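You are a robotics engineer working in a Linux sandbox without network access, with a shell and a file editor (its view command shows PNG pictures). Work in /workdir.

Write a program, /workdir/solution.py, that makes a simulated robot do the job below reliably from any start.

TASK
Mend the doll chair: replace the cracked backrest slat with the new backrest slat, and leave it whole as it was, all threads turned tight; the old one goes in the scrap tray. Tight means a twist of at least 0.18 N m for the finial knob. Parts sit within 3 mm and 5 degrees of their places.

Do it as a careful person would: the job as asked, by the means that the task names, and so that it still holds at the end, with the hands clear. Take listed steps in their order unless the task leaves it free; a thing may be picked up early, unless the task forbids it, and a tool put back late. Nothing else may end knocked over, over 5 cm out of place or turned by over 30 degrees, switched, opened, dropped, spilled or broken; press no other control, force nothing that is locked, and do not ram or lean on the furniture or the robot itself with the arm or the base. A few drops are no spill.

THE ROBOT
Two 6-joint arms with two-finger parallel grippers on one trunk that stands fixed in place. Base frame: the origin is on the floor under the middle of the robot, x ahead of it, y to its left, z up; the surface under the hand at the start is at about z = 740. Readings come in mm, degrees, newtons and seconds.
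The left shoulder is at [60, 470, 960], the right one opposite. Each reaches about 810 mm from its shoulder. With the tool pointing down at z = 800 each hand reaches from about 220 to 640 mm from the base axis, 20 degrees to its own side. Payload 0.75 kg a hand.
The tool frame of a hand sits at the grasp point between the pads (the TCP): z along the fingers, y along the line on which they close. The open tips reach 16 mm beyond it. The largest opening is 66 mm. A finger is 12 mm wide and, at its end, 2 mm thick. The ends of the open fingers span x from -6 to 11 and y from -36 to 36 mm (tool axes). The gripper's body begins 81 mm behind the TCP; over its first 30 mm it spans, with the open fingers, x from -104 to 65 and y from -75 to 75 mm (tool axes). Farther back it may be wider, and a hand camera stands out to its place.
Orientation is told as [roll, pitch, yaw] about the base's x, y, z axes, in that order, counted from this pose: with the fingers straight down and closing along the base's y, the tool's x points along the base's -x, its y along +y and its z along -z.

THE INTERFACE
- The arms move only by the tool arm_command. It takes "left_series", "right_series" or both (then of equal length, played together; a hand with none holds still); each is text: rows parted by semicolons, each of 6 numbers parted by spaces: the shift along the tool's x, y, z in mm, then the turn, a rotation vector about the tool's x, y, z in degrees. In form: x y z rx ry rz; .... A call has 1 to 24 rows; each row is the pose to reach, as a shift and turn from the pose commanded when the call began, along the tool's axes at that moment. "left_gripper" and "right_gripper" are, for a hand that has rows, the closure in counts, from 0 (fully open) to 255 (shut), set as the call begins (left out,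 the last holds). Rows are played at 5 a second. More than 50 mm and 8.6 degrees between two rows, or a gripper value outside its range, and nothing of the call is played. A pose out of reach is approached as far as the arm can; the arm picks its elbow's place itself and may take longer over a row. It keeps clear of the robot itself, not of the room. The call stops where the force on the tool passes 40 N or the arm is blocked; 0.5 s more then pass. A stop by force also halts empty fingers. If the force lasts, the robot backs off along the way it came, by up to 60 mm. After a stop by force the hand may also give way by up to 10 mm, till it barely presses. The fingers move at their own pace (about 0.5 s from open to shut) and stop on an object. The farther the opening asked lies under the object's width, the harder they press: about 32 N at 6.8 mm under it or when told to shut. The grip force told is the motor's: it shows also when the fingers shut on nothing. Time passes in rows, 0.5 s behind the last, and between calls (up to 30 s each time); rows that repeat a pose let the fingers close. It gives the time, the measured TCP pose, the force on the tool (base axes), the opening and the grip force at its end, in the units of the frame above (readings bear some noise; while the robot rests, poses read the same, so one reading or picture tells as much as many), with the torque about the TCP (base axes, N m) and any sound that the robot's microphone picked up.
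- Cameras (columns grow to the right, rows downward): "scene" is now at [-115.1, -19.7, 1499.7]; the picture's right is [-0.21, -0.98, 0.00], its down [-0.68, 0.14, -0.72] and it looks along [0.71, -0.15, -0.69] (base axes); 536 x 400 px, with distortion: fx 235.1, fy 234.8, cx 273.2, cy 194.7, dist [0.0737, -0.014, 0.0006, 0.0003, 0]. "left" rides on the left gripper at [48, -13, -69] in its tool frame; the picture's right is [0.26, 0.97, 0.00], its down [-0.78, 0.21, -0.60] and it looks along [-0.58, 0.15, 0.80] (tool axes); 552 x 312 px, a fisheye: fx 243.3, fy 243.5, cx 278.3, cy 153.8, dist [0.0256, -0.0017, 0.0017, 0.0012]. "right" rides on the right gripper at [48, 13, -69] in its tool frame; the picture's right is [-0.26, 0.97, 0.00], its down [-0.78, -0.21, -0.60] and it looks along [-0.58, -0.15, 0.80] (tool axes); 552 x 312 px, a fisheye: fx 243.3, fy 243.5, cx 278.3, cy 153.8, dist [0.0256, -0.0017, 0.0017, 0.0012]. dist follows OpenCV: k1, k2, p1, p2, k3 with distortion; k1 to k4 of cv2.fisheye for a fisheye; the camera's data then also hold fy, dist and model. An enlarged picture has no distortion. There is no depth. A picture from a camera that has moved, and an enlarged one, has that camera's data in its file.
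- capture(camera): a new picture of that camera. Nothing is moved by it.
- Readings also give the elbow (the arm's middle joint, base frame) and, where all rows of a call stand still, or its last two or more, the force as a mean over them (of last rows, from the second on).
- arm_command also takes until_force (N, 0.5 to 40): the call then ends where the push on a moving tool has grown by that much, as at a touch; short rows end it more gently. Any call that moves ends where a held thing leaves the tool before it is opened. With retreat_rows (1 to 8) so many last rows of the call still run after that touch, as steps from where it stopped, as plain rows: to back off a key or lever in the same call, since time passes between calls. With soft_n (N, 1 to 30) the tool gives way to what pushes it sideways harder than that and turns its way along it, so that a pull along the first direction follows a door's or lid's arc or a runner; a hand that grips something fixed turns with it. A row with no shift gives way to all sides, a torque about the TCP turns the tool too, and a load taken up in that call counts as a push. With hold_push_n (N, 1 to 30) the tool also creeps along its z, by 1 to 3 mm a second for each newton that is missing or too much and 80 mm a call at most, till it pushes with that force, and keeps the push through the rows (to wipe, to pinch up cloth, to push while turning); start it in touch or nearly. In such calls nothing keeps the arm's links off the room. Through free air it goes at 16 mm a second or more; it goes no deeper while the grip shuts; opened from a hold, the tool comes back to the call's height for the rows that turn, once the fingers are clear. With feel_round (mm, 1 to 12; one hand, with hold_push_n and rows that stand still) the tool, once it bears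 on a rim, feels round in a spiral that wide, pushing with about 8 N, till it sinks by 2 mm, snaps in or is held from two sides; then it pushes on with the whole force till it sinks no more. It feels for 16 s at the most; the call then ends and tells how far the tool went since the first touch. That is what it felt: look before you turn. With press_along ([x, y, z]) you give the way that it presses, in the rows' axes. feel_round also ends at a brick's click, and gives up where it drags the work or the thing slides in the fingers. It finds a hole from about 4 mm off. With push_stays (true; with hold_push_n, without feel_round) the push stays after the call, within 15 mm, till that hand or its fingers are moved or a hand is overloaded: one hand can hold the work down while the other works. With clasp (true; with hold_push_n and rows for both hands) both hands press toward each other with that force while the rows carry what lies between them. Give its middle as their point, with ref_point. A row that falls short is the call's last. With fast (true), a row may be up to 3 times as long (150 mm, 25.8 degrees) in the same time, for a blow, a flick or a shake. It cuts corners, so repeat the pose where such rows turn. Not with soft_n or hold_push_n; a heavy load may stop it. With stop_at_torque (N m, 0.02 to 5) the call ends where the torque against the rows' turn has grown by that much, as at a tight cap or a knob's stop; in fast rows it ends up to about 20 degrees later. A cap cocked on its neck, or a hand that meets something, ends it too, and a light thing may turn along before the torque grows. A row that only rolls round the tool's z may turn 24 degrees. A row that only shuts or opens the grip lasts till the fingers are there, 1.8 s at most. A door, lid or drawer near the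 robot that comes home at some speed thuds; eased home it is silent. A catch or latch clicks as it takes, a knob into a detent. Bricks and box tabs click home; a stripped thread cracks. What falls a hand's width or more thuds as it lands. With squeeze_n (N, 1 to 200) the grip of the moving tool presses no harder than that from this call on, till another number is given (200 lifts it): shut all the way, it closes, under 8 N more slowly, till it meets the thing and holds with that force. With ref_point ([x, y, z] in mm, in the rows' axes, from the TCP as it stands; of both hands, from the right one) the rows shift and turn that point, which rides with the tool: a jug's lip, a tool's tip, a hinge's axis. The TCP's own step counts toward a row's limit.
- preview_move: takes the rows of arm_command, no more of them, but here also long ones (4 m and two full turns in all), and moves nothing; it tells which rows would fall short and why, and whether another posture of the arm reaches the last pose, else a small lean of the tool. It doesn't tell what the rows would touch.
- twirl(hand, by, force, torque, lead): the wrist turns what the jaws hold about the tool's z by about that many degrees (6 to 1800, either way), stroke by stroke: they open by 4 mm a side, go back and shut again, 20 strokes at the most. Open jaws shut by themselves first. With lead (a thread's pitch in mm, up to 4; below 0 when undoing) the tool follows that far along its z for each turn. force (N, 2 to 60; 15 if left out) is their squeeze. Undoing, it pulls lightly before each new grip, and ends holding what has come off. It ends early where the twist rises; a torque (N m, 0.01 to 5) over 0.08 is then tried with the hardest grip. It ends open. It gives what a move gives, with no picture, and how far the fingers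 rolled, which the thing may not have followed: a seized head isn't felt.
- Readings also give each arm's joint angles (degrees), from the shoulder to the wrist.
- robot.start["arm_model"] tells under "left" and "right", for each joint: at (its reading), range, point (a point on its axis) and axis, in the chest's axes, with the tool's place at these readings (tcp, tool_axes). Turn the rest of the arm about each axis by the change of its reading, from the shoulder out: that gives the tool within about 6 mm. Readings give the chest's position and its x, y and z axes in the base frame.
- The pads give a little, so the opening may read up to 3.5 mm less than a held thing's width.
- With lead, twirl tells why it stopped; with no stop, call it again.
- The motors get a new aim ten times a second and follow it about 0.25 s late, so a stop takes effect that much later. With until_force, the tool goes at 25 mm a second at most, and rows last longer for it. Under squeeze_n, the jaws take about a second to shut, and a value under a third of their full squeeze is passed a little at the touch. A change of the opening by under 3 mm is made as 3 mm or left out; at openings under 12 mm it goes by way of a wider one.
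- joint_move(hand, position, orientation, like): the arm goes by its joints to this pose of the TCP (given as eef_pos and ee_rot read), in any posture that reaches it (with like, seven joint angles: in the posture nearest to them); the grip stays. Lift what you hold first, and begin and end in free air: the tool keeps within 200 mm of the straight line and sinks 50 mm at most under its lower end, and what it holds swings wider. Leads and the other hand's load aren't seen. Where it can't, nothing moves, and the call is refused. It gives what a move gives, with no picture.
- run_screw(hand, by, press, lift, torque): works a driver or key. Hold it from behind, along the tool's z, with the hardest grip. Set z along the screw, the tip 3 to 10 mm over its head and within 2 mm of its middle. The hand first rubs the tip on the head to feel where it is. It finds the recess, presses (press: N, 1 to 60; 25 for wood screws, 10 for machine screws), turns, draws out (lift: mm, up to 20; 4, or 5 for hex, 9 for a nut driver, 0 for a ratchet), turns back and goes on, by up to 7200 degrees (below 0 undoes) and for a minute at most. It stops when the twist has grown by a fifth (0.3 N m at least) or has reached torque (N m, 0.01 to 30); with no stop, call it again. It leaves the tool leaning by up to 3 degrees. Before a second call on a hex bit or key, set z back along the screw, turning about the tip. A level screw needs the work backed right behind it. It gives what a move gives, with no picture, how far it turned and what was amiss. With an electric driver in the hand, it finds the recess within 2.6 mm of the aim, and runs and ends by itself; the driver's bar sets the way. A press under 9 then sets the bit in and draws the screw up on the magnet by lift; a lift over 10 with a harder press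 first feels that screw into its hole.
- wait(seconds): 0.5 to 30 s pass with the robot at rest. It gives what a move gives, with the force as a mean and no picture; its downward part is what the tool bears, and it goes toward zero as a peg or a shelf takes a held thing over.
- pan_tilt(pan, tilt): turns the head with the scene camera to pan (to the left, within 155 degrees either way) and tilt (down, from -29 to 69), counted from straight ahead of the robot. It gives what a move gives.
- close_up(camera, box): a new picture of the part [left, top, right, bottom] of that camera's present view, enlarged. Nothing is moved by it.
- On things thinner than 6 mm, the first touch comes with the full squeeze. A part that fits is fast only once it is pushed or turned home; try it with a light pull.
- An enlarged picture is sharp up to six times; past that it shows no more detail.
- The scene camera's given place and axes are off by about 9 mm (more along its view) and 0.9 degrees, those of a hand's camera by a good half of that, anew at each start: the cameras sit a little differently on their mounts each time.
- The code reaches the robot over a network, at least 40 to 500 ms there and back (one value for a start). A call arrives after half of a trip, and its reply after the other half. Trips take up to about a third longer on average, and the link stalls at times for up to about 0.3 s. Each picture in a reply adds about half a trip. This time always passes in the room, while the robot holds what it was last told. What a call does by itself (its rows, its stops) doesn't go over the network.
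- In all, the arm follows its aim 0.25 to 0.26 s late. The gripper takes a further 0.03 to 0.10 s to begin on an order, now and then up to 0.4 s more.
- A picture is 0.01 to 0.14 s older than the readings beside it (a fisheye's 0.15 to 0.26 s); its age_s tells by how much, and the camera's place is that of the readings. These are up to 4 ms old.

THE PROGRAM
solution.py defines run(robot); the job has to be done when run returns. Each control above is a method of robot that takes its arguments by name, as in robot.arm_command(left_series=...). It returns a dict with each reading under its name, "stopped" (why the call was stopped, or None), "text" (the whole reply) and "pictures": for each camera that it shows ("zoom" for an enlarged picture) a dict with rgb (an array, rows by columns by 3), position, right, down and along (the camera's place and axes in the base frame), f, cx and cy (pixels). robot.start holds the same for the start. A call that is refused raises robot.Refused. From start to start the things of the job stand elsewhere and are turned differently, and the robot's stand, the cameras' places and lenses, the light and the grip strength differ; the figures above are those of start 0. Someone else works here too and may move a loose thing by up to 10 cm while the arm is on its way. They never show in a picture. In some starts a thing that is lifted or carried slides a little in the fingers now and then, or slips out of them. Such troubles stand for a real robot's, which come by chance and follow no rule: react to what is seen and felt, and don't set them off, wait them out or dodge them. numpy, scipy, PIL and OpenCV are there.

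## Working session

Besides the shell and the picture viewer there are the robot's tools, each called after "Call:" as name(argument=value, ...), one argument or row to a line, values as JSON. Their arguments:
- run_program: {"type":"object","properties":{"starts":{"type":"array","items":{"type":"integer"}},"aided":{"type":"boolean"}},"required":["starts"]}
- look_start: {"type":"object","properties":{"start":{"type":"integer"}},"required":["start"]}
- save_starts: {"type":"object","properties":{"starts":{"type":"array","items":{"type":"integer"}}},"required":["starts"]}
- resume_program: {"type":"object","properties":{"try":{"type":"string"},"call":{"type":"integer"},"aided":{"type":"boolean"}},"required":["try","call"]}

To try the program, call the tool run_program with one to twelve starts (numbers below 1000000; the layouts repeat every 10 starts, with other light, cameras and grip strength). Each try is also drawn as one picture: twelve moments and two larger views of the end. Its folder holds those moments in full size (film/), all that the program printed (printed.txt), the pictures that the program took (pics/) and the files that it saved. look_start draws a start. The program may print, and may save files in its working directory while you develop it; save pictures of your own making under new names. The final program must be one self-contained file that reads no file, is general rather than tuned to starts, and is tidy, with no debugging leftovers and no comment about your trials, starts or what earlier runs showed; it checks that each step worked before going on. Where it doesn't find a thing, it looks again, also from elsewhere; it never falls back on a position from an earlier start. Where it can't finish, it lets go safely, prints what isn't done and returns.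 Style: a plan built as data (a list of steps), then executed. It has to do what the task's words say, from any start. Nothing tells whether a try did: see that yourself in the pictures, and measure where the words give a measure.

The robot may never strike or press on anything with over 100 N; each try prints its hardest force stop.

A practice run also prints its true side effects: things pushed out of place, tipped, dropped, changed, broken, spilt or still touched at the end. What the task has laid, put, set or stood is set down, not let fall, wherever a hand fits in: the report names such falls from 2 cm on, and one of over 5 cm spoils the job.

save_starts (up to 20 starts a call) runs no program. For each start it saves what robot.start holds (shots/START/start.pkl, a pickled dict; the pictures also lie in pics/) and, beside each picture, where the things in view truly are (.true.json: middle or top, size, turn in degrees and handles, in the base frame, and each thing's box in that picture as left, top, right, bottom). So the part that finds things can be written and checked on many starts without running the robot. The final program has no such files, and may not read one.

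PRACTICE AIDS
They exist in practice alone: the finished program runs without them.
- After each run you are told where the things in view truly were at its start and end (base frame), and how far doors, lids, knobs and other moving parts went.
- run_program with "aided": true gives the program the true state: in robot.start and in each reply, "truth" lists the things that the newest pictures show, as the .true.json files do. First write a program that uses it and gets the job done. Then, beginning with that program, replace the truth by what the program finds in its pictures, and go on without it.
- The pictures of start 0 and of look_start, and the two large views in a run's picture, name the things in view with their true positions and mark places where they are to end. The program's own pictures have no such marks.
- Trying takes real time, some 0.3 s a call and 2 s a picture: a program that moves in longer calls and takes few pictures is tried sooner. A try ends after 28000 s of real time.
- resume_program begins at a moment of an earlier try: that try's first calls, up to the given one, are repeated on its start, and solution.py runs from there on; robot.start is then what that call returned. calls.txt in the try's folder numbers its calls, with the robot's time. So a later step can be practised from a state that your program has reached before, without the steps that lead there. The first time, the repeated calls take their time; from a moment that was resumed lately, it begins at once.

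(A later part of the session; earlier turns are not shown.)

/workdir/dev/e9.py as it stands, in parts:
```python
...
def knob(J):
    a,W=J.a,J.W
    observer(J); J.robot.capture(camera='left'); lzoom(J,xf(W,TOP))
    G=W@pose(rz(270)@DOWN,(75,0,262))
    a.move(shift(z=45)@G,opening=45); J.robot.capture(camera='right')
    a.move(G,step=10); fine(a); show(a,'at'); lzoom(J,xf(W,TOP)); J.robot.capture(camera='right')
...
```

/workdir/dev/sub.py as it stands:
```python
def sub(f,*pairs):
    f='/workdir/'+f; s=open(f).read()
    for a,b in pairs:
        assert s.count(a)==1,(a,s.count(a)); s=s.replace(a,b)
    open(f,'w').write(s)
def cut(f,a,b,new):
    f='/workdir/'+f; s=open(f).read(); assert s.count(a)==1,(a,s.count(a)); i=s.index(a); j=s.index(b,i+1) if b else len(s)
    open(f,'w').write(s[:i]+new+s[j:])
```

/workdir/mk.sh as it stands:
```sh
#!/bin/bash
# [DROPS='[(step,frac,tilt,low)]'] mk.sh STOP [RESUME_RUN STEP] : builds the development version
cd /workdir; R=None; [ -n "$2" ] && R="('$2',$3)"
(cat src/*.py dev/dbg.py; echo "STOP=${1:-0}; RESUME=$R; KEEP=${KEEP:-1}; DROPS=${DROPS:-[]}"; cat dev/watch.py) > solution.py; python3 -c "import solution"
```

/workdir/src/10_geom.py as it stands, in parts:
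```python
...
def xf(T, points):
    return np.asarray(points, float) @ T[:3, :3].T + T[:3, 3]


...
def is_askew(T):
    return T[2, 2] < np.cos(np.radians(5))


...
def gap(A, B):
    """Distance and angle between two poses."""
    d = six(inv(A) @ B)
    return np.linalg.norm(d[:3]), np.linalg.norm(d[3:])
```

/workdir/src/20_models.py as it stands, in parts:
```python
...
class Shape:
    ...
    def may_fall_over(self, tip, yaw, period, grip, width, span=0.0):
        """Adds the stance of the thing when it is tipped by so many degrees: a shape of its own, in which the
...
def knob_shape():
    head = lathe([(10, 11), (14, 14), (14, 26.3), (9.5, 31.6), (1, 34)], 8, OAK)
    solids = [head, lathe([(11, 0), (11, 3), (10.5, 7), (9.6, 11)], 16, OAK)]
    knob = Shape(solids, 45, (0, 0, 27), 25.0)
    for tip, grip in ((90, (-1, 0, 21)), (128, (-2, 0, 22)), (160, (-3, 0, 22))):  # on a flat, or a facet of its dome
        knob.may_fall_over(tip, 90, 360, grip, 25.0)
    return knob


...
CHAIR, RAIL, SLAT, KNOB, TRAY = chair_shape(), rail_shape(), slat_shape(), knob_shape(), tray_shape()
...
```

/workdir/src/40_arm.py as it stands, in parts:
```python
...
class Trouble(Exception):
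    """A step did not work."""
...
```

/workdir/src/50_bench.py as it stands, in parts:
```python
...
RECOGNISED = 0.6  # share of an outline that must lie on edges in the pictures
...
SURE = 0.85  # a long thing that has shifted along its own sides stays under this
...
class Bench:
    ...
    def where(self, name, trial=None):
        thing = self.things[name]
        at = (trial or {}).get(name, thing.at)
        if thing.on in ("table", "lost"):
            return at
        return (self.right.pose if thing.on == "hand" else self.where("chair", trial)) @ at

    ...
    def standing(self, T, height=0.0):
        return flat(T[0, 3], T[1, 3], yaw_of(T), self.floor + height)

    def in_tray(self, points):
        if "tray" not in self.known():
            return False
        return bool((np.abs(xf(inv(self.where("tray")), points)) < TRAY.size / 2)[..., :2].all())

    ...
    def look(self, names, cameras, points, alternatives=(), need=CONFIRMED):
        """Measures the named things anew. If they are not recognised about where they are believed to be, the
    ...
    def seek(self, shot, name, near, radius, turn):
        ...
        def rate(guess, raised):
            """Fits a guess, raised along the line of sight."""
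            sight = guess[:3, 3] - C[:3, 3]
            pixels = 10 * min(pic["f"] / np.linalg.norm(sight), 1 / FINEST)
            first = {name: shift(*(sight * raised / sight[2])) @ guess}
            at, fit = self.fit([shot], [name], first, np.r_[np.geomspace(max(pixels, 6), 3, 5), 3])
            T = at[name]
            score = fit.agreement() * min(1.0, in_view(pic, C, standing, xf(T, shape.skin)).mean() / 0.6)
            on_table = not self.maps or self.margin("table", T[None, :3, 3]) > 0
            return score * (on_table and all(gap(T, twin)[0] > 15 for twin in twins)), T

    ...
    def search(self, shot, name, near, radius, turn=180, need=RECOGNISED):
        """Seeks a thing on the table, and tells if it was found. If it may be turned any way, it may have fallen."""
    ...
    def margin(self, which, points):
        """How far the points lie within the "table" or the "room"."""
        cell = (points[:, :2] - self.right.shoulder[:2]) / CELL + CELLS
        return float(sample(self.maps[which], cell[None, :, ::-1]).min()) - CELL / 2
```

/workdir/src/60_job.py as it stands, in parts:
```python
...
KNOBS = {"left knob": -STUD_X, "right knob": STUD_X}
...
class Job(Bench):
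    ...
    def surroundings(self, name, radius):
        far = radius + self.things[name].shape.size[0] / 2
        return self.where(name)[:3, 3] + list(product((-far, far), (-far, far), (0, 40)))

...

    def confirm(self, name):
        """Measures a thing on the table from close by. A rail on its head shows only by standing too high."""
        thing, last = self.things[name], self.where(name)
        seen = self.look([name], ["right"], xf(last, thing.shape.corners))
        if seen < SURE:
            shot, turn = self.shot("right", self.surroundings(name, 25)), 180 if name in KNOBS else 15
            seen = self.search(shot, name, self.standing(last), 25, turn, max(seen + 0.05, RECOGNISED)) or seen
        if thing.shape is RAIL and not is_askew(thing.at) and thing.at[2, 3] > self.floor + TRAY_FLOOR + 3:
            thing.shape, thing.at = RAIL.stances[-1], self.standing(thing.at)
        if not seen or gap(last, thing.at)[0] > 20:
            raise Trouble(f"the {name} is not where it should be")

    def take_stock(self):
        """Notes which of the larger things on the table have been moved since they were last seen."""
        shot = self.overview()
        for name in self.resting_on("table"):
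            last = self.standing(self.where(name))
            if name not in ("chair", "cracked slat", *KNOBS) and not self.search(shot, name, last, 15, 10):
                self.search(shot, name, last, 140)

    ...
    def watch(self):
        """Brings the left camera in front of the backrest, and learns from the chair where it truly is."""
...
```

```bash
cd /workdir; sed -n 400,800p src/60_job.py; cat src/70_plan.py
```

```text
        for _ in thing.shape.stances:
            if thing.on == "chair":
                self.watch()
                self.take(name, thing.shape.grip)
            elif thing.on != "hand":
                self.free(name)
                self.take(name, thing.shape.grip)
            if thing.shape.tip <= 90:
                return
            self.turn_over(name)
        raise Trouble(f"the {name} stays on its head")

    def turn_over(self, name):
        """Lays the held part down with the hand leaning, in the stance that is next less tipped."""
        thing = self.things[name]
        stance = thing.shape.stances[thing.shape.stances.index(thing.shape) - 1]
        thing.shape, thing.at = stance, thing.at @ thing.shape.frame @ inv(stance.frame)
        self.lay(name, self.parking(name))

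    def free(self, name):
        """Looks at a part on the table, and sees to it that the hand can take it in the usual way."""
        for _ in range(5):
            self.sight(name)
            if self.face(name) >= CRAMPED and not self.drawn:
                return
            self.make_room(name)
        raise Trouble(f"the {name} is still in a tight spot")

    def make_room(self, name):
        """Moves a neighbour out of the fingers' way, or else brings the part itself into the open. Where no grip
        fits, the chair is drawn away from the part, or the part from the wall."""
        thing = self.things[name]
        for other in self.neighbours(name):
            rest = self.obstacles([third for third in self.others(name) if third != other])
            if min(self.best_turn(thing.shape, thing.at, rest)[1], self.face(other)) > CRAMPED:
                name, grip = other, self.things[other].shape.grip
                break
        else:
            grip = self.spare_grip(name)
        if grip is not None:
            self.take(name, grip)
            self.lay(name, self.parking(name))
            self.draw_chair(0)
        elif not self.drawn and clearance(thing.at[None, :3, 3], self.obstacles(["chair"])) < 110:
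            self.draw_chair(DRAW)
        else:
            self.rake(name)

    def rake(self, name):
        """Sets the fingertips behind a part, with the hand leaning away from the wall, and draws it sideways."""
        arm, thing, obstacles = self.right, self.things[name], self.obstacles(self.others(name))
        strokes = []
        for side, lean, turn in product((1, -1), (20, 35), (90, 270)):
            tips = thing.shape.middle + (0, -side * (thing.shape.size[1] / 2 + 8), 2)
            grip = pose(rot((-side * lean, 0, 0)) @ rz(turn) @ DOWN, tips) @ shift(-4, 0, -17)
            goal = thing.at @ shift(y=side * DRAW)
            room = min(self.hand_room(T @ grip, obstacles) for T in (thing.at, goal))
            if room > -10:
                strokes.append((min(room, CRAMPED) + 0.2 * self.best_turn(thing.shape, goal, obstacles)[1], side, grip))
        if not strokes:
            raise Trouble(f"there is no room for the hand at the {name}")
        _, side, grip = max(strokes, key=lambda stroke: stroke[0])
        arm.travel(shift(z=OVER_GRIP + 4) @ thing.at @ grip, 20)
        self.confirm(name)
        self.settle(name, shift(z=OVER_GRIP) @ upright(thing.at) @ grip, grip, 2)
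        arm.sink(OVER_GRIP, 4)
        way = shift(*(rz(yaw_of(thing.at)) @ (0, side * DRAW, 0)))
        thing.at = way @ thing.at
        arm.move(way @ arm.goal, step=4)
        arm.move(arm.goal @ shift(z=-OVER_GRIP), step=8)

    def draw_chair(self, to):
        """Slides the chair, by its rail or else by a post, till it stands so far forward of its work place."""
        if to == self.drawn:
            return
        place = EYE if self.things["rail"].on == "chair" else shift(STUD_X, 0, POST_TOP - RAIL_TOP)
        grip = place @ CHAIR.grip @ pose(rot((0, -10, 0)))
        self.watch()
        self.enclose("chair", lambda: grip)
        self.close_on("chair")
        goal, self.drawn = upright(self.where("chair")) @ shift(y=self.drawn - to), to
        self.right.move(goal @ grip, step=4)
        self.release("chair", "table", goal)
        self.measure_chair()

    def take(self, name, grip):
        self.enclose(name, lambda: grip)
        self.close_on(name)
        self.lift(name)

    def lift(self, name):
        """Raises the gripped part, and makes sure that the chair has not come along."""
        arm, thing = self.right, self.things[name]
        was, gripped = (thing.on, thing.at), arm.goal
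        rise = 25 if thing.on == "table" else max(STUD_TIP + 16 - thing.at[2, 3], 22)
        self.note(name, "hand", self.where(name))
        thing.at[1, 3] = 0
        arm.move(shift(z=rise) @ gripped, step=4)
        if was[0] == "chair":
            try:
                free = self.measure(name, SLIDES)[2, 3] > STUD_TIP + 2
            except Trouble:
                free = self.look(["chair"], ["scene"], xf(self.where("chair"), CHAIR.corners)) and name not in KNOBS
            if not free:
                arm.move(gripped, step=4)
                thing.on, thing.at = was
                raise Trouble(f"the {name} does not come off")

    def lay(self, name, T):
        """Sets the held part down at T."""
        arm, thing = self.right, self.things[name]
        arm.travel(shift(z=OVER_PLACE) @ T @ inv(thing.at))
        if not self.holds(name):
            raise Trouble(f"the {name} has left the fingers")
        self.look([name], ["right", "scene"], xf(self.where(name), thing.shape.corners), SLIDES)
        self.settle(name, shift(z=10) @ T @ inv(thing.at), inv(thing.at), 4)
        arm.sink(12, 2)
        self.release(name, "table", self.standing(self.where(name), T[2, 3] - self.floor))
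        self.confirm(name)

    # ------------------------------------------------------------ taking the chair apart

    def carry_chair(self, goal):
        arm, chair = self.right, self.things["chair"]
        far, angle = gap(chair.at, goal)
        if far < 12 and angle < 8:
            return
        grips = self.chair_grip([chair.at, goal], (0, 4, 8, 12))
        if not grips:
            raise Trouble("the chair is out of reach")
        grip, leant = grips
        self.enclose("chair", lambda: leant)
        via = self.route(goal, grip, leant)
        self.close_on("chair")
        self.home = chair.at if self.home is None else self.home
        chair.on, chair.at = "hand", inv(grip)
        arm.move(shift(z=32) @ arm.goal, step=6)
        arm.move(shift(z=32) @ via @ grip, shift(z=32) @ goal @ grip, step=12, turn=5)
        if not self.holds("chair"):
            raise Trouble("the chair has slid in the fingers")
        arm.move(goal @ grip, step=4)
        self.release("chair", "table", self.standing(self.where("chair")))
        self.measure_chair()

    def bring_chair(self):
        self.carry_chair(self.work_place())

    def grip_knob(self, name):
        """Brings the open fingers round a knob on its stud, square to two of its flats."""
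        thing = self.things[name]

        def grip():
            square = np.round(-yaw_of(thing.at) / KNOB.period) * KNOB.period
            return pose(rz(square) @ KNOB.grip[:3, :3], (0, 0, TURN_HEIGHT - thing.at[2, 3]))

        self.enclose(name, grip)
        self.right.ease()

    def wrist_room(self, way):
        """How far the wrist can roll that way, in whole flats of a knob."""
        return KNOB.period * np.floor((self.right.limits[5, 1] - 6 - way * self.right.q[5]) / KNOB.period)

    def wind_back(self, name, way):
        """Opens and rolls back as far as the wrist goes. Where the knob is then seen off the wrist's axis, as when
        the chair has crept, the hand is centred on it anew."""
        for anew in (False, True):
            if self.right.roll(-way * self.wrist_room(-way), wait=2, opening=TURN_OPENING):
                raise Trouble(f"the open hand was stopped at the {name}")
            if anew or self.centred(name):
                return
            self.release_knob(name)
            self.grip_knob(name)

    def centred(self, name):
        self.note_knob(name)
        self.things[name].at[:2, 3] = (inv(self.where("chair")) @ self.right.pose)[:2, 3]
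        seen = self.look([name], ["right"], xf(self.where(name), KNOB.corners))
        return seen and np.linalg.norm(xf(inv(self.right.pose) @ self.where(name), KNOB.middle)[:2]) < 3

    def turn_knob(self, name, by, step=FAST_ROLL, wait=0):
        """Turns the knob; `wait` still rows let the fingers shut first."""
        if self.right.roll(by, step, wait, opening=0) or not self.holds(name):
            raise Trouble(f"the {name} does not turn with the fingers")
        self.screwed[name] += by

    def stroke(self, name, way, most):
        """Takes a new grip on the knob, and turns it by at most so many degrees."""
        self.wind_back(name, way)
        self.turn_knob(name, way * min(self.wrist_room(way), KNOB.period * np.floor(most / KNOB.period)), wait=3)

    def note_knob(self, name):
        """Notes that a knob has turned with the fingers, and has gone along its thread."""
        height = RAIL_TOP + THREAD * np.clip(1 - self.screwed[name] / FULL_THREAD, 0, 1)
        turn = yaw_of(inv(self.where("chair")) @ self.right.pose @ inv(KNOB.grip))
        self.things[name].on, self.things[name].at = "chair", flat(KNOBS[name], 0, turn, height)

    def release_knob(self, name):
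        self.note_knob(name)
        self.release(name, "chair", self.where(name))

    def unscrew(self, name):
        """Ends with the knob lifted off its stud. The thread is to end in the middle of the last stroke, so that the
        fingers never open on a loose knob."""
        if self.things[name].on != "chair":
            return
        self.steady()
        self.grip_knob(name)
        while self.screwed[name] > 200:
            self.stroke(name, -1, self.screwed[name] - 134)
        self.stroke(name, -1, 360)
        self.note_knob(name)
        self.lift(name)

    def park(self, name):
        self.pick(name)
        self.take_stock()
        self.lay(name, self.parking(name))

    def scrap(self, name):
        thing = self.things[name]

        def place():
            middle = self.standing(self.where("tray"), TRAY_FLOOR)
            return self.best_turn(thing.shape, middle, self.obstacles(self.with_riders("chair")))[0]

        self.pick(name)
        if not self.follow(self.overview(), "tray"):
            self.find("tray")
        self.right.travel(shift(z=OVER_PLACE) @ place() @ inv(thing.at))
        self.confirm("tray")
        self.lay(name, place())
        if not self.in_tray(xf(self.where(name), thing.shape.corners)):
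            raise Trouble(f"the {name} is not in the tray")

    # ------------------------------------------------------------ putting it together

    def seated(self, name, rest):
        across, along, above = self.misplacement(name, self.measure(name, RAISED), rest)
        return across < 4 and along < 2.5 and above < 2.2

    def mount(self, name):
        """Lowers a part into its grooves or onto its studs. A knob's thread is also started, unless the knob was
        found lying: such a part is brought with the fingers level, from behind."""
        arm, thing = self.right, self.things[name]
        rest = self.seats[name] @ shift(z=THREAD * (name in KNOBS))
        self.watch()
        if thing.on == "chair" and self.seated(name, rest):
            return
        self.pick(name)
        height = self.enter(name, rest)
        if name in KNOBS:
            self.screwed[name] = 0.0
        else:
            room = 8 if name == "rail" and is_level(arm.goal) else 0  # for the finger under it
            arm.sink(height - rest[2, 3] + 2 - room, 4)
        if name in KNOBS and not is_level(arm.goal):
            self.steady()
            self.turn_knob(name, self.wrist_room(1), 12)
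            self.stroke(name, 1, 360)
            self.release_knob(name)
        else:
            self.release(name, "chair", self.where("chair") @ rest)
        if is_level(arm.goal):
            arm.travel(shift(z=OVER_GRIP + 4) @ self.where(name) @ thing.shape.grip)
        if not self.seated(name, rest):
            raise Trouble(f"the {name} is not seated")

    def enter(self, name, rest):
        """Aligns the held part over its seat by eye, and sinks it till it has entered. Returns how low it was sent."""
        arm, thing = self.right, self.things[name]
        slat = thing.shape.whole is SLAT
        mouth = POST_TOP if slat else STUD_TIP
        inside = max(mouth - 9, rest[2, 3] - 2)

        def place(height):
            return shift(z=height - rest[2, 3]) @ rest

        def tool(height, grip):
            return upright(self.where("chair") @ place(height)) @ inv(thing.shape.frame) @ grip

        def misplacement():
            at = self.measure(name, SLIDES)
            across, along, above = self.misplacement(name, at, place(mouth))
            return max(across, along), above, np.ptp(xf(at, self.ends(name))[:, 2])

        arm.travel(tool(STUD_TIP + 26, thing.shape.grip))
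        if is_level(arm.goal):
            self.calibrate_here()
        self.measure(name, SLIDES)
        for attempt in range(7):
            self.settle(name, tool(STUD_TIP + 8, inv(thing.at)), inv(thing.at), 0.8)
            arm.sink(STUD_TIP + 4 - mouth)
            if misplacement()[0] < 1.2 + 0.15 * attempt:
                arm.sink(mouth + 4 - inside)
                aside, above, tilt = misplacement()
                if (aside < 1.6 and above < 0.5) if name in KNOBS else (aside < 3 and above < -3.5 and tilt < 5):
                    return inside
            arm.move(shift(z=tool(STUD_TIP + 10, inv(thing.at))[2, 3] - arm.goal[2, 3]) @ arm.goal, step=8)
        raise Trouble(f"the {name} did not enter")

    def twist(self):
        return float(abs(self.right.read[:3, 2] @ self.right.reading("torque")))

    def tighten(self, name):
        """Runs a knob down nearly to the end of its thread, then turns it by small steps till the twist is there."""
        if self.things[name].on != "chair":
            self.mount(name)
        self.steady()
        self.grip_knob(name)
        while FULL_THREAD - self.screwed[name] > 134:
            self.stroke(name, 1, FULL_THREAD - self.screwed[name] - 89)
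        twists = [SNUG, SNUG]
        while np.mean(twists[-2:]) < AIM_TORQUE and self.screwed[name] < FULL_THREAD + 900 and len(twists) < 90:
            regrip = len(twists) == 2 or self.right.q[5] > self.right.limits[5, 1] - 26
            if regrip:
                self.wind_back(name, 1)
            by = 15 if max(twists[-2:]) < SNUG else 3 if twists[-1] < AIM_TORQUE - 0.03 else 1.5
            self.turn_knob(name, by, 8, 3 * regrip)
            twists.append(self.twist())
        self.release_knob(name)
        self.watch()
        above = self.misplacement(name, self.measure(name, RAISED), self.seats[name])[2]
        if np.mean(twists[-2:]) < TIGHT or above > 1.8:
            raise Trouble(f"the {name} is not tight")

    def return_chair(self):
        """Puts the chair where it stood, or as near to that as the reach and the things on the table allow."""
        self.clear_hands()
        if self.home is None:
            return
        self.take_stock()
        places = [shift(x, y) @ self.home for x, y in product(range(-40, 41, 10), repeat=2) if np.hypot(x, y) < 41]
        places.sort(key=lambda T: 0.05 * gap(T, self.home)[0] - min(self.chair_room(T), 5))
        self.carry_chair(next((T for T in places if self.chair_grip([T, self.where("chair")])), places[0]))

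    def clear_hands(self):
        self.left_aside()
        self.right.travel(ASIDE["right"], None if self.resting_on("hand") else 66)

    # ------------------------------------------------------------ trouble

    def retreat(self):
        """Gets the right hand into free air: with a part if it still has one, but without the chair."""
        arm = self.right
        arm.resync()
        for name in self.resting_on("hand"):
            if name == "chair" and self.holds(name):
                arm.move(self.standing(self.where(name)) @ inv(self.things[name].at), step=4)
            if name == "chair" or not self.holds(name):
                self.note(name, "table" if name == "chair" else "lost", self.standing(self.where(name)))
        if not self.resting_on("hand"):
            if arm.reading("finger_force") > 5:
                arm.grip(min(arm.reading("opening") + 14, 66))
            arm.move(arm.goal @ shift(z=-OVER_GRIP * is_level(arm.goal)), step=8)
        arm.move(arm.way_in(arm.goal)[-1], step=10)

    def recover(self, part=None):
        """After trouble: clears the hands, and sees where the chair and the part in question are. Only that part
        stays in the fingers, and only if it is seen to be held in the usual way."""
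        self.retreat()
        self.clear_hands()
        if not self.maps:
            return
        last = self.standing(self.where("chair"))
        if not self.search(self.overview(), "chair", last, 15, 10):
            self.find("chair")
        for name in self.resting_on("hand"):
            thing = self.things[name]
            seen = self.look([name], ["right", "scene"], xf(self.where(name), thing.shape.corners), SLIDES, RECOGNISED)
            if name != part or not seen or max(gap(inv(thing.at), thing.shape.grip)) > 15:
                self.lay(name, self.parking(name))
        if part and self.things[part].on in ("chair", "lost"):
            self.account_for(part)

    def account_for(self, name):
        """Looks if a part is at its seat on the chair. If not, it is lost."""
        thing, seat, last = self.things[name], self.seats[name], self.standing(self.where(name))
        if not any(self.seats[other] is seat for other in self.resting_on("chair") if other != name):
            self.watch()
            self.right.travel(self.vantage(self.where("chair") @ seat @ thing.shape.whole.grip))
            self.things[name] = Thing(thing.shape.whole, "chair", thing.at if thing.on == "chair" else seat)
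            try:
                self.measure(name, RAISED, RECOGNISED)
                return
            except Trouble:
                pass
        self.things[name] = Thing(thing.shape, "lost", last)

    def give_up(self):
        """Sets down what the hand holds, and clears the hands."""
        self.retreat()
        for name in self.resting_on("hand"):
            self.lay(name, self.parking(name))
        self.clear_hands()
# ---------------------------------------------------------------- the plan
# A step is what it does in words, the Job's method that does it, and that method's arguments.

PREPARATION = [("find the chair", Job.survey),
               ("learn how the right arm's readings err", Job.learn_arm),
               ("find the cracked slat, the new slat and the scrap tray", Job.take_inventory)]


def repair_plan(parts):
    """The steps of the repair; `parts` are those that lie over the cracked slat, from the top down."""
    plan = [("turn the chair toward both hands", Job.bring_chair)]
    for part in parts:
        if part in KNOBS:
            plan.append((f"unscrew the {part}", Job.unscrew, part))
        plan.append((f"lay the {part} aside", Job.park, part))
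    plan += [("put the cracked slat in the scrap tray", Job.scrap, "cracked slat"),
             ("fit the new slat", Job.mount, "new slat")]
    for part in reversed(parts):
        plan.append((f"put the {part} back", Job.mount, part))
        if part in KNOBS:
            plan.append((f"tighten the {part}", Job.tighten, part))
    return plan + [("put the chair back where it stood", Job.return_chair), ("clear the hands", Job.clear_hands)]


def attempt(job, words, method, *arguments):
    """Tells if the method went through without trouble."""
    try:
        method(job, *arguments)
        return True
    except (Trouble, job.robot.Refused, ValueError) as trouble:
        print(f"could not {words}: {trouble}")
        return False


def execute(job, plan, attempts=6):
    """Returns the steps that are left undone."""
    for index, (words, method, *arguments) in enumerate(plan):
        for _ in range(attempts):
            if attempt(job, words, method, *arguments):
                print("done:", words)
                break
            attempt(job, "see how things stand", Job.recover, *arguments)
        else:
            return plan[index:]
    return []


def run(robot):
    job = Job(robot)
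    undone = execute(job, PREPARATION)
    plan = repair_plan(job.to_park)
    undone = undone + plan if undone else execute(job, plan)
    if undone:
        attempt(job, "let go safely", Job.give_up)
    for words, *_ in undone:
        print("not done:", words)
```

```bash
cd /workdir; cat dev/dbg.py dev/watch.py; cat dev/sum.sh dev/show.sh; ls runs | tail -30
```

```text
import pickle, time
from PIL import Image
np.set_printoptions(precision=2, suppress=True, linewidth=160)
def draw(pic, C, scene, names, k=1):
    im = cv2.resize(pic['rgb'], None, fx=k, fy=k, interpolation=cv2.INTER_CUBIC) if k != 1 else pic['rgb'].copy()
    im = np.ascontiguousarray(im)
    for n in names:
        L = Outline(pic, C, scene, n, 4.0 / k)
        if not len(L.P): continue
        L.seek(3); good = (np.abs(L.miss(C, scene)) < 1.2) & (L.trust > .2)
        for u, g in zip(L.uv, good):
            u = np.round((u + 0.5) * k - 0.5).astype(int); im[u[1]:u[1]+2, u[0]:u[0]+2] = (0, 255, 0) if g else (255, 0, 255)
    return im
def truth(r, name):
    t = r['truth']; t = t['things'] if isinstance(t, dict) else t
    return [x for x in t if x['name'] == name]
def slim(p): return {k: v for k, v in p.items() if isinstance(k, str) and k not in ('features', 'colour')}
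def sheet(rows,name):
    R=[]
    for r in rows:
        h=max(i.shape[0] for i in r); R.append(np.hstack([np.pad(i,((0,h-i.shape[0]),(0,4),(0,0))) for i in r]))
    w=max(i.shape[1] for i in R); Image.fromarray(np.vstack([np.pad(i,((0,4),(0,w-i.shape[1]),(0,0))) for i in R])).save(name)


# ======== development wrapper: logs, overlays, snapshots, resume
import os, sys, traceback
class Tape:
    def __init__(s, robot, n=0): s.r, s.n, s.start, s.log = robot, n, robot.start, []; s.Refused = robot.Refused; s.t = 0; s.truth = None
    def __getattr__(s, name):
        if name.startswith('__'): raise AttributeError(name)
        def call(**kw):
            r = getattr(s.r, name)(**kw); s.n += 1; s.t = r.get('time', s.t); s.truth = r.get('truth', s.truth)
            s.log.append((s.n, name, kw, {k: v for k, v in r.items() if k not in ('pictures', 'text')}))
            extra = r.get('text', '').split('head pan')[-1][22:].strip() if name == 'arm_command' else ''
            extra = '' if 'stops so far' in extra and not r.get('stopped') and 'sound' not in extra else extra
            if r.get('stopped') or extra: print('   [call', s.n, 't', s.t, 'STOP' if r.get('stopped') else '', r.get('stopped') or '', extra.replace('\n', ' | ')[:160], ']')
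            return r
        return call
_cnt = [0]; _last = {}
_fit = Bench.fit
def fit_(self, shots, names, first=None, *a, **k):
    at, f = _fit(self, shots, names, first, *a, **k)
    sc = min(f.agreement(n) for n in names)
    if sc >= _last.get('score', -1): _last.update(shape=self.things[names[-1]].shape, score=sc, shots=shots, names=names, at=at, fit=f)
    return at, f
Bench.fit = fit_
def _report(self, tag, ok, before, force=False):
    if 'fit' not in _last: print('   ', tag, ok, 'no guesses'); return
    shots, names, at, f = (_last[k] for k in ('shots', 'names', 'at', 'fit'))
    th = self.things[names[-1]]; keep, th.shape = th.shape, _last['shape']; keep_on = th.on; th.on = 'table' if th.on == 'lost' else th.on; tag += f'L{th.shape.tip}' * (th.shape is not th.shape.whole)
    about = xf(self.where(names[0], at), self.things[names[0]].shape.middle); sc = {**self.scene(at), **self.hands()}
    _cnt[0] += 1; cams = f.x.reshape(-1, 6)[len(names):]
    ims = [cv2.resize(draw(p, orbit(C, v, about), sc, names), None, fx=.8, fy=.8, interpolation=cv2.INTER_AREA) for (_, p, C), v in zip(shots, cams)]
    Image.fromarray(np.hstack([np.pad(i, ((0, max(j.shape[0] for j in ims) - i.shape[0]), (0, 2), (0, 0))) for i in ims])).save(f'v{_cnt[0]:03d}.jpg', quality=88)
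    if not ok or KEEP: pickle.dump((snap(self), [(c, slim(p), C) for c, p, C in shots], names, before), open(f'v{_cnt[0]:03d}.pkl', 'wb'))
    s = f'    v{_cnt[0]:03d} c{self.robot.n} t{self.robot.t:.0f} {tag} {"ok" if ok else "FAIL"}'
    for n in names:
        s += f' | {n} ' + ','.join(f'{c[0]}{t[0]:.0f}/{t[1]:.0f}' for (i, m), t in f.tally.items() if m == n for c in [shots[i][0]]) + f' d{six(inv(before[n]) @ at[n]).round(1)}'
    if len(names) == 1 and th.on == 'chair': s += f' ecc{xf(inv(self.right.pose) @ self.where(names[0], at), KNOB.middle).round(1)}'
    if len(names) > 1: s += f' rel{six(inv(self.where("chair", at)) @ self.where(names[-1], at) @ th.shape.frame).round(1)}'
    th.shape = keep; th.on = keep_on; print(s.replace('  ', ' ').replace('[ ', '['))
_look, _search = Bench.look, Bench.search
def look_(self, names, *a, **k):
    _last.clear(); before = {n: self.things[n].at for n in names}; ok = _look(self, names, *a, **k); _report(self, 'look', ok, before); return ok
def search_(self, shot, name, near, radius, *a, **k):
    _last.clear(); before = {name: self.things[name].at}; ok = _search(self, shot, name, near, radius, *a, **k)
    if ok: _last.clear(); self.fit([shot], [name], None, (3,))
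    if not ok or radius > 20 or shot[0] != 'scene': _report(self, f'search{radius}', ok, before)
    return ok
Bench.look, Bench.search = look_, search_
_sight = Bench.sight_chair
def sight_(self, camera, doubt):
    r = _sight(self, camera, doubt); print('    sight', camera, r and round(r[2].agreement(), 2)); return r
Bench.sight_chair = sight_
_cal = Bench.calibrate
def cal_(self, s):
    _cal(self, s); a = self.right
    print('    cal', a.offsets, six(inv(a.given_mount) @ a.mount), 'floor', round(self.floor, 1), 'res', np.array([gap(self.where('chair'), a.chain(q + a.offsets)[0] @ a.mount @ inv(C) @ shift(*CHAIR_CENTRE) @ shift(*-CHAIR_CENTRE))[1] for _, C, _, q, _ in s]))
Bench.calibrate = cal_
_settle, _sink, _roll, _play = Arm.settle, Arm.sink, Arm.roll, Arm.play
def werr(a): return np.r_[a.pose[:3, 3] - a.goal[:3, 3], rotvec(a.pose[:3, :3] @ a.goal[:3, :3].T)].round(1)
def settle_(self, T, *a):
    n = self.robot.n; _settle(self, T, *a); print('     settle', self.robot.n - n, werr(self), end=';')
def sink_(self, *a):
    _sink(self, *a); print('     sink', werr(self), 'F', self.reading('ft_force'))
def roll_(self, by, *a, **k):
    r = _roll(self, by, *a, **k)
    if k.get('opening') == 0: print(f' r{by:.0f}:T{self.reading("torque")[2]}' + f',o{self.reading("opening")}' * bool(abs(by) > 20), end='')
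    return r
Arm.settle, Arm.sink, Arm.roll = settle_, sink_, roll_
SHAPES = dict(CHAIR=CHAIR, RAIL=RAIL, SLAT=SLAT, KNOB=KNOB, TRAY=TRAY, LRAIL=RAIL.stances[1], LSLAT=SLAT.stances[1], LKNOB=KNOB.stances[1], MKNOB=KNOB.stances[2], UKNOB=KNOB.stances[3], MRAIL=RAIL.stances[2], URAIL=RAIL.stances[3])
def snap(job):
    def arm(a): return {k: ({x: y for x, y in v.items() if x != 'pictures'} if k == 'reply' else slim(v) if k == 'lens' else v) for k, v in vars(a).items() if k != 'robot'}
    st = {k: v for k, v in vars(job).items() if k not in ('robot', 'left', 'right', 'things')}
    st['lenses'] = {k: slim(v) for k, v in job.lenses.items()}
    st['arms'] = arm(job.left), arm(job.right); st['n'] = job.robot.n
    st['things'] = {n: ([k for k, s in SHAPES.items() if s is t.shape][0], t.on, t.at, {k: v for k, v in vars(t).items() if k not in ('shape', 'on', 'at')}) for n, t in job.things.items()}
    return st
def unsnap(st, robot):
    job = Job.__new__(Job); st = dict(st); job.robot = robot; robot.n = st.pop('n'); arms = []
    for d in st.pop('arms'):
        a = Arm.__new__(Arm); a.__dict__.update(d); a.robot = robot; arms.append(a)
        a.__dict__.setdefault('side', np.zeros(6)); a.__dict__.setdefault('usual_offsets', a.offsets)
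    job.left, job.right = arms; job.things = {}
    for n, (s, on, at, more) in st.pop('things').items(): job.things[n] = Thing(SHAPES[s], on, at); job.things[n].__dict__.update(more)
    job.drawn = 0; job.screwed = dict.fromkeys(KNOBS, FULL_THREAD); job.__dict__.update(st); job.left.mount = job.left.given_mount; return job
_execute, _run = execute, run
_travel = Arm.travel; _job = [None]
def travel_(self, T, *a, **k):
    job = _job[0]; held = job.resting_on('hand') if job and self.hand == 'right' else []
    for d in list(DROPS):
        step, frac, tilt, low = d
        if frac == 'r':
            rng = np.random.default_rng(int(abs(self.zero).sum() * 1000) + step); frac, tilt = -rng.uniform(0.1, 0.55), 0
        if held and _k[0] + 1 == step and not is_level(self.goal) and (frac < 0 or self.goal[2, 3] < 1040):
            DROPS.remove(d); A = self.overhead(self.goal); B = self.way_in(T)[0]
            P = A.copy(); P[:3, 3] += abs(frac) * (B[:3, 3] - A[:3, 3]); P[2, 3] -= low
            self.move(A, P, step=30)
            if tilt:
                try: self.move(P @ pose(rot((tilt, 0, 0))))
                except Trouble: self.move(P @ pose(rot((-tilt, 0, 0))))
            self.send(np.zeros((3, 6)), self.reading('opening') + 12); self.send(np.zeros((4, 6)), 0); self.move(P)
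            print('   DEV DROP', held, 'at', P[:3, 3].round()); raise Trouble('dev drop')
    return _travel(self, T, *a, **k)
Arm.travel = travel_
_k = [0]
def execute(job, plan, *a):
    _job[0] = job
    def wrapped(method):
        def f(job, *args):
            method(job, *args); _k[0] += 1
            pickle.dump(snap(job), open(f'step{_k[0]:02d}.pkl', 'wb')); print(f'\n== step {_k[0]} call {job.robot.n} t {job.robot.t:.0f} real {time.time() - T0:.0f}', end=' ')
            if _k[0] == STOP: raise SystemExit
        return f
    return _execute(job, [(w, wrapped(m), *r) for w, m, *r in plan], *a)
T0 = time.time()
def run(robot):
    tape = Tape(robot); out = sys.stdout; sys.stdout = open('dev.txt', 'w', buffering=1)
    try:
        if not RESUME: return _run(tape)
        job = unsnap(pickle.load(open(f'/workdir/runs/{RESUME[0]}/step{RESUME[1]:02d}.pkl', 'rb')), tape); _k[0] = RESUME[1]
        print('left undone', [w for w, *_ in execute(job, (PREPARATION + repair_plan(job.to_park))[RESUME[1]:])])
    except SystemExit: pass
    except Exception: traceback.print_exc(file=sys.stdout)
    finally: pickle.dump(tape.log, open('log.pkl', 'wb')); sys.stdout = out; print('steps', _k[0])
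#!/bin/bash
# sum.sh RUN : one line per run with step times and troubles
for d in /workdir/runs/$1_start*; do echo "--- $(basename $d): $(grep -o '== step [0-9]* call [0-9]* t [0-9]*' $d/dev.txt | awk '{printf "%s@%s ", $3,$5; t=$7} END {print "t=" t}')"; grep -o "could not.*\|not done.*\|heard: [a-z ]*\|STOP.\{70\}\|^[A-Za-z.0-9]*[eE]rror.*" $d/dev.txt | cut -c1-140; done
#!/bin/bash
# show.sh RUN FROM TO : the log between two steps, shortened
sed -n "/== step $2 /,/== step $3 /p" /workdir/runs/$1/dev.txt | sed -E 's/chair [rs][0-9][^|]*d\[([^ ]+ +[^ ]+)[^|]*\| /ch \1 /; s/  +/ /g; s/ F \[[^]]*\]//g; s/ look ok \|//; s/-0\. /0 /g; s/\. / /g' | cut -c1-${W:-260}
050_start90
050_start91
051_start80
051_start81
051_start82
051_start83
051_start85
051_start86
051_start88
051_start89
052_start85
053_start80
053_start85
053_start86
053_start88
053_start89
054_start88
055_start88
056_start80
057_start80
058_start80
059_start80
060_start92
060_start93
060_start94
060_start95
060_start96
060_start97
060_start98
060_start99
```

```bash
cd /workdir; cat dev/kn.py; ls runs/060_start92 runs/060_start98 | head -40; grep -n "could not\|^done\|STEP\|step" runs/060_start92/dev.txt | head -60
```

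```text
import sys, pickle, numpy as np
sys.path.insert(0,'/workdir')
import solution as S
from solution import *
class R: n=0
for tip in (170,180): KNOB.may_fall_over(tip,90,360 if tip<180 else 45,(0,0,22),25.0)
for v in sys.argv[2:]:
    st,shots,names,before=pickle.load(open(f'/workdir/runs/{sys.argv[1]}/{v}.pkl','rb'))
    job=unsnap(st,R()); name=names[-1]; th=job.things[name]; near=job.standing(th.at)
    for sh in KNOB.stances:
        th.shape=sh; sc,T=job.seek(shots[0],name,near,25,180)
        print(v,sh.tip,round(sc,2),None if T is None else (T[:3,3].round(1),round(yaw_of(T)),round(np.degrees(np.arccos(T[2,2])),1)))
print(job.floor)
runs/060_start92:
calls.txt
dev.txt
film
film.png
log.pkl
pics
printed.txt
solution.py
step01.pkl
step02.pkl
step03.pkl
step04.pkl
step05.pkl
step06.pkl
step07.pkl
step08.pkl
step09.pkl
step10.pkl
step11.pkl
step12.pkl
step13.pkl
v001.jpg
v002.jpg
v003.jpg
v004.jpg
v005.jpg
v006.jpg
v007.jpg
v008.jpg
v009.jpg
v010.jpg
v011.jpg
v012.jpg
v013.jpg
v014.jpg
v015.jpg
v016.jpg
v017.jpg
v018.jpg
3:== step 1 call 5 t 7 real 17 done: find the chair
12:== step 2 call 17 t 32 real 56 done: learn how the right arm's readings err
16:== step 3 call 26 t 47 real 79 done: find the cracked slat, the new slat and the scrap tray
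21:== step 4 call 42 t 83 real 152 done: turn the chair toward both hands
35:== step 5 call 82 t 188 real 366 done: unscrew the left knob
40:== step 6 call 94 t 214 real 428 done: lay the left knob aside
54:== step 7 call 132 t 310 real 684 done: unscrew the right knob
60:== step 8 call 145 t 336 real 770 done: lay the right knob aside
69:== step 9 call 172 t 390 real 863 done: lay the rail aside
77:== step 10 call 197 t 442 real 928 done: lay the sound slat aside
86:== step 11 call 225 t 498 real 981 done: put the cracked slat in the scrap tray
100:== step 12 call 266 t 577 real 1071 done: fit the new slat
106:could not put the sound slat back: dev drop
121:== step 13 call 328 t 696 real 1229 done: put the sound slat back
127:could not put the rail back: dev drop
139:could not put the rail back: the rail is not where it should be
145:could not put the rail back: the fingers did not close on the rail
151:could not put the rail back: the rail is not where it should be
157:could not put the rail back: the fingers did not close on the rail
164:could not put the rail back: the rail is not where it should be
```

```bash
cd /workdir; sed -n 121,175p runs/060_start92/dev.txt | cut -c1-230; grep -n "DROPS=" runs/060_start92/solution.py runs/059_start80/solution.py runs/058_start80/solution.py runs/053_start80/solution.py; grep -v "^$" runs/059_start80/dev.txt | cut -c1-230 | head -70
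```

```text
== step 13 call 328 t 696 real 1229 done: put the sound slat back
  v062 c330 t702 search15 ok | rail r65/65 d[2.4 -0.3 -0.1 -0.6 -0.2 -0.1]
  v063 c333 t708 look ok | rail r188/188 d[1.9 0.6 -1.7 0.2 -0.3 0.3]
     settle 1 [ 2.4 -0.9  0.2  0.2  0.   0.2];     sink [ 1.5 -0.7  1.   0.1 -0.   0.2] F [-0.6, -0.9, 1.2]
   [call 340 t 725.6   heard: thud ]
   DEV DROP ['rail'] at [ 554. -548. 1060.]
could not put the rail back: dev drop
    sight left 0.89
  v064 c354 t750 look FAIL | chair r52/55,s140/144,l79/96 d[4.3 -0.8 -0.6 0.2 -0. -0.1] | rail r81/167,s34/76,l1/147 d[0.2  0.1 -13.5 -0.8 -1.3 -0. ] rel[0.2  0.1 207.5 -0.8 -1.3 -0. ]
  v065 c358 t750 look FAIL | chair r50/53,s141/144,l77/93 d[5. -0.5 -0.8 0.3 -0.1 -0.1] | rail r79/168,s27/68,l4/149 d[0.5  0.3 -12.2 -0.4 -1.2  0. ] rel[0.5  0.3 208.8 -0.4 -1.2  0. ]
  v066 c360 t762 search15 FAIL | rail r50/79 d[-11.5 70.7 11.9  4.3 -0.6 10.9]
  v067 c360 t762 search140 ok | rail r64/77 d[-0.9 75.5 -1.3 -0.1 -0.2 11. ]
  v068 c363 t774 look ok | rail r54/54 d[-2.3 1.4 -0.  0.  0.  0.2]
     settle 2 [-0.9 -1.4  0.2 -0.   0.1 -0.1];     sink [-1.1 -2.4  6.1 -0.8  0.2  0.1] F [-4.9, 0.6, 9.2]
  v069 c370 t795 search15 FAIL | rail r60/78 d[29.5 -4.8 1.8 0.  0. -0.4]
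  v070 c370 t795 search140L180 ok | rail r64/64 d[-3.8 -4.8 -1.2 -0.1 0.2 -0.4]
  v071 c373 t803 lookL180 FAIL | rail r87/202 d[4.1 0.2 -0. -0. -0.  0.1]
  v072 c374 t803 search25L180 FAIL | rail r112/112 d[5.8 1. -8.3 2.7 0.4 0.1]
could not put the rail back: the rail is not where it should be
    sight left 0.93
  v073 c384 t829 search15L180 ok | rail r84/92 d[6.1 -0.3 -0.8 0.6 0. -0. ]
  v074 c387 t834 lookL180 ok | rail r103/202 d[8.6 0.2 -0.1 0.1 -0.  0.1]
  v075 c388 t834 search25L180 FAIL | rail r110/120 d[-11.1  0.8 -9.6  2.1  0.6 -0. ]
     settle 2 [-0.3 -0.1  1.3  0.1 -0.3  0.1];     sink [-0.2 -0.3  0.9  0.1 -0.   0.1] F [-0.1, -0.3, 0.8]
could not put the rail back: the fingers did not close on the rail
    sight left 0.9
  v076 c403 t873 search15L180 ok | rail r82/89 d[-14.  -1.  -0.9  0.5  0.  -0.1]
  v077 c403 t873 search15 ok | left knob r13/22 d[1.3  0.3  2.1  0.  0.3 -10. ]
  v078 c406 t878 lookL180 FAIL | rail r91/208 d[6.9 0.5 -0.1 -0. -0. -0. ]
  v079 c407 t878 search25L180 FAIL | rail r113/116 d[4.2 1.5 -9.8 2.4 0.4 0. ]
could not put the rail back: the rail is not where it should be
    sight left 0.92
  v080 c417 t904 search15L180 ok | rail r83/91 d[5.2 -0. -1.1 0.5 0. -0.1]
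  v081 c420 t910 lookL180 ok | rail r104/203 d[8.6 0.5 -0.2 0.1 -0.  0.1]
  v082 c421 t910 search25L180 FAIL | rail r111/119 d[-9.5 -0.5 -8.9 -0.6 0.3 0.1]
     settle 2 [ 0.4  0.   0.7  0.  -0.2 -0. ];     sink [-0.   0.4  0.4  0.   0.  -0. ] F [1.5, 0.2, 1.4]
could not put the rail back: the fingers did not close on the rail
    sight left 0.91
  v083 c436 t948 search15L180 ok | rail r83/89 d[-13.8 -1.9 -0.5  0.4  0.  0.6]
  v084 c436 t948 search15 FAIL | left knob r14/25 d[-0.7 -0.1 -0.  0.  0. -2.4]
  v085 c436 t948 search40L160 ok | left knob r15/26 d[-2.1 -0.5 -0.1 -0.  0. -90.8]
  v086 c439 t954 lookL180 FAIL | rail r92/205 d[10.5 0.2 -0.1 0. -0. -0. ]
  v087 c440 t954 search25L180 FAIL | rail r115/118 d[4.9 -0.3 -9. -0.4 0. -0. ]
could not put the rail back: the rail is not where it should be
not done: put the rail back
not done: put the right knob back
not done: tighten the right knob
not done: put the left knob back
not done: tighten the left knob
not done: put the chair back where it stood
not done: clear the hands
runs/060_start92/solution.py:1942:STOP=0; RESUME=None; KEEP=0; DROPS=[(13,0.1,0,0),(14,0.05,8,0),(15,0.1,0,0),(17,0.15,0,60)]
runs/059_start80/solution.py:1942:STOP=14; RESUME=('053_start80',13); KEEP=1; DROPS=[]
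runs/058_start80/solution.py:1936:STOP=14; RESUME=('053_start80',13); KEEP=1; DROPS=[]
runs/053_start80/solution.py:1904:STOP=0; RESUME=None; KEEP=0; DROPS=[(6,"r",0,0),(8,"r",0,0),(9,"r",0,0),(10,"r",0,0),(11,"r",0,0)]
  v001 c588 t1149 search15 ok | rail r75/80 d[10.1 -5.3 2.4 0.1 -0.  1.1]
  v002 c591 t1154 look ok | rail r167/182 d[12.5 -0.8 8. -1.1 1.6 0. ]
could not put the rail back: the rail lies otherwise than it seemed from above
    sight left 0.87
  v003 c601 t1176 search15L180 ok | rail r81/81 d[-14.1  0.5  1.3  0.2  0.5  0. ]
  v004 c601 t1176 search15 ok | right knob r18/23 d[0.6 1.4 0.2 0.1 0.2 0.1]
  v005 c604 t1181 lookL180 ok | rail r214/214 d[-0.7 -0.5 -0.8 0.2 1.5 0. ]
     settle 2 [ 0.6 -0.9  0.5  0.  -0.1 -0. ];     sink [ 0.1 -0.9  0.3 -0.1  0.2 -0.1] F [-0.8, -0.8, 1.8]
  v006 c614 t1204 lookL148 ok | rail r137/137,s147/152 d[0.2 0.1 -0.1 -0.  0.3 -0.1]
     settle 3 [-1.9 -0.3 -0.9 -0.   0.2 -0.2];     sink [-2.  -0.3  2.  -0.   0.1 -0.2] F [0.1, 0.1, 4.9]
  v007 c621 t1219 lookL148 FAIL | rail r2/218 d[-2.1 0.7 0.  0.  0. -0.7]
  v008 c622 t1219 search25L148 FAIL | rail r29/130 d[4.7 14. -0.1 0. -0. -4.3]
could not put the rail back: the rail is not where it should be
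    sight left 0.89
  v009 c632 t1246 search15L148 FAIL | rail r48/91 d[-1.3 17.4 -3.6 10.5 13.7 1. ]
  v010 c632 t1246 search140L90 ok | rail r79/82 d[2. 17.8 4.6 3.9 -2.5 0.1]
  v011 c635 t1254 lookL90 ok | rail r182/216 d[-3.7 -2. -6.8 -5.2 6.3 0.7]
  v012 c636 t1254 search25L90 ok | rail r111/123 d[0.7 0.1 0.3 0.1 0.3 0. ]
     settle 2 [-0.6  0.4  0.2  0.1 -0.2 -0.2];     sink [ 0.1  0.2  1.7 -0.1 -0.1 -0.3] F [1.1, -0.3, 1.8]
    sight right None
    sight right 0.83
  v013 c652 t1284 lookL90 ok | chair r13/44,s153/166,l116/129 d[-0.6 0. -0.6 -0.3 -0.1 -0.1] | rail r111/144,s64/65,l174/185 d[0.9 -0.1 -0.3 0.1 -0.4 -0.1] rel[1.7 -3.1 267.8  1.9  0.5  0.4]
     settle 6 [ 0.3  0.3 -0.5 -0.1  0.  -0.1];     sink [ 0.   1.1 -1.4 -0.1  0.3  0.1] F [-1.0, -0.5, 0.6]
  v014 c662 t1301 lookL90 ok | chair r19/42,s154/165,l122/138 d[-0.2 0.3 0.4 -0.  0. -0. ] | rail r107/142,s73/76,l176/189 d[0.1 0. -0.1 -0.  0.1 -0.1] rel[0.6 -1.6 251.2  0.7 -0.3  0.1]
     settle 5 [-0.  -0.5 -0.3 -0.2  0.1 -0.1];     sink [ 0.1  0.2  0.1 -0.2  0.3  0.1] F [-0.6, -0.3, 1.3]
  v015 c672 t1318 lookL90 ok | chair r16/39,s150/152,l125/140 d[0. -0.2 0.1 0. -0. -0. ] | rail r114/145,s75/76,l176/188 d[0.1 -0.  0.  0.  0. -0. ] rel[0.2  0.2 253.  0.8 -0.2  0.1]
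     sink [ 0.5  0.8  0.4  0.2 -0.   0.2] F [-0.3, 0.6, 1.1]
  v016 c676 t1321 lookL90 ok | chair r19/26,s144/145,l124/140 d[0.5 1.  0.  0.1 -0.1 0.1] | rail r122/143,s76/76,l163/177 d[-0.  0.  0.2 0.1 -0.1 -0. ] rel[-0.3 -0.8 240.3  0.3  0.  0.2]
     sink [ 0.8  0.6 -0.7  0.2  0.1  0.1] F [-0.3, -0.1, -0.3]
  v017 c686 t1338 look ok | chair r13/17,s131/133,l102/119 d[0.6 -0.5 0.2 0.3 0.2 0.1] | rail r150/168,s72/72,l130/140 d[0.2 -0.3 0.1 0.4 -0.  0.2] rel[0.2 -0.3 221.1  0.4 -0.  0.2]
== step 14 call 686 t 1338 real 189 
```

```bash
cd /workdir; python3 - <<'E'
exec(open('dev/sub.py').read())
sub('src/20_models.py',
("""        knob.may_fall_over(tip, 90, 360, grip, 25.0)
    return knob
""","""        knob.may_fall_over(tip, 90, 360, grip, 25.0)
    return knob.may_fall_over(180, 90, 45, (0, 0, 22), 25.0)
"""))
sub('src/50_bench.py',
("""    def in_tray(self, points):
""","""    def grounded(self, shape, T):
        \"\"\"A rail that is taken the wrong way up fits the pictures too, but only in the air or sunk in the table.\"\"\"
        return shape.whole is not RAIL or is_askew(T) or abs(T[2, 3] - self.floor - 1) < 6

    def in_tray(self, points):
"""),
("""            on_table = not self.maps or self.margin("table", T[None, :3, 3]) > 0
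""","""            on_table = not self.maps or (self.margin("table", T[None, :3, 3]) > 0 and self.grounded(shape, T))
"""))
cut('src/60_job.py','    def confirm(self, name):','    def take_stock(self):','''    def confirm(self, name):
        """Measures a thing on the table from close by, where it also shows which way up a part lies."""
        thing, last = self.things[name], self.where(name)
        seen = self.look([name], ["right"], xf(last, thing.shape.corners)) * self.grounded(thing.shape, thing.at)
        if seen < SURE:
            shot, turn = self.shot("right", self.surroundings(name, 25)), 180 if name in ("rail", *KNOBS) else 15
            seen = self.search(shot, name, self.standing(last), 25, turn, max(seen + 0.05, RECOGNISED)) or seen
        if not seen or gap(last, thing.at)[0] > 20:
            raise Trouble(f"the {name} is not where it should be")

''')
sub('dev/watch.py',("UKNOB=KNOB.stances[3],","UKNOB=KNOB.stances[3], VKNOB=KNOB.stances[4],"))
E
awk 'length>120' src/*.py
# how do parked rails measure in z, over all dev runs
grep -h "look ok | rail" runs/0[456]*/dev.txt | head -5
grep -n "could not\|DEV DROP\|== step 1[2-9]" runs/060_start98/dev.txt | cut -c1-150; sed -n 1,3p runs/060_start98/calls.txt; ls runs/060_start98/step*
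```

```text
  v033 c168 t342 look ok | rail r106/118,s91/97 d[-0. -0.1 0.1 0.1 -0.  0. ]
  v034 c175 t356 look ok | rail r187/187 d[1.7 0.7 0.  0.1 -0.2 0.1]
  v059 c307 t590 look ok | rail r187/187 d[-0.  0.8 -0.7 0.2 0. -0. ]
  v033 c167 t328 look ok | rail r112/122,s103/110 d[0.3 -0.1 0.2 0.1 0.  0.1]
  v034 c174 t340 look ok | rail r195/195 d[0.7 -0.4 0. -0.1 0.2 0.1]
99:== step 12 call 260 t 488 real 1038 done: fit the new slat
104:   DEV DROP ['sound slat'] at [ 518. -446. 1060.]
105:could not put the sound slat back: dev drop
122:== step 13 call 335 t 611 real 1212 done: put the sound slat back
127:   DEV DROP ['rail'] at [ 540. -520. 1060.]
128:could not put the rail back: dev drop
142:could not put the rail back: the right arm was stopped: stopped in row 5 (right hand): the held thing left the tool; the commanded pose is now the
157:== step 14 call 451 t 821 real 1428 done: put the rail back
163:   DEV DROP ['right knob'] at [ 386. -472. 1060.]
164:could not put the right knob back: dev drop
173:could not put the right knob back: the right arm was stopped: stopped in row 10 (right hand): the held thing left the tool; the commanded pose is 
181:could not put the right knob back: the right knob is not where it should be
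186:could not put the right knob back: the right knob is not where it should be
191:could not put the right knob back: the right knob is not where it should be
196:could not put the right knob back: the right knob is not where it should be
1 1.6 s arm_command
2 2.7 s pan_tilt
3 2.8 s capture
runs/060_start98/step01.pkl
runs/060_start98/step02.pkl
runs/060_start98/step03.pkl
runs/060_start98/step04.pkl
runs/060_start98/step05.pkl
runs/060_start98/step06.pkl
runs/060_start98/step07.pkl
runs/060_start98/step08.pkl
runs/060_start98/step09.pkl
runs/060_start98/step10.pkl
runs/060_start98/step11.pkl
runs/060_start98/step12.pkl
runs/060_start98/step13.pkl
runs/060_start98/step14.pkl
```

```bash
cd /workdir; KEEP=1 DROPS='[(14,0.05,8,0)]' ./mk.sh 14 060_start92 13
```

```text
(no output)
```

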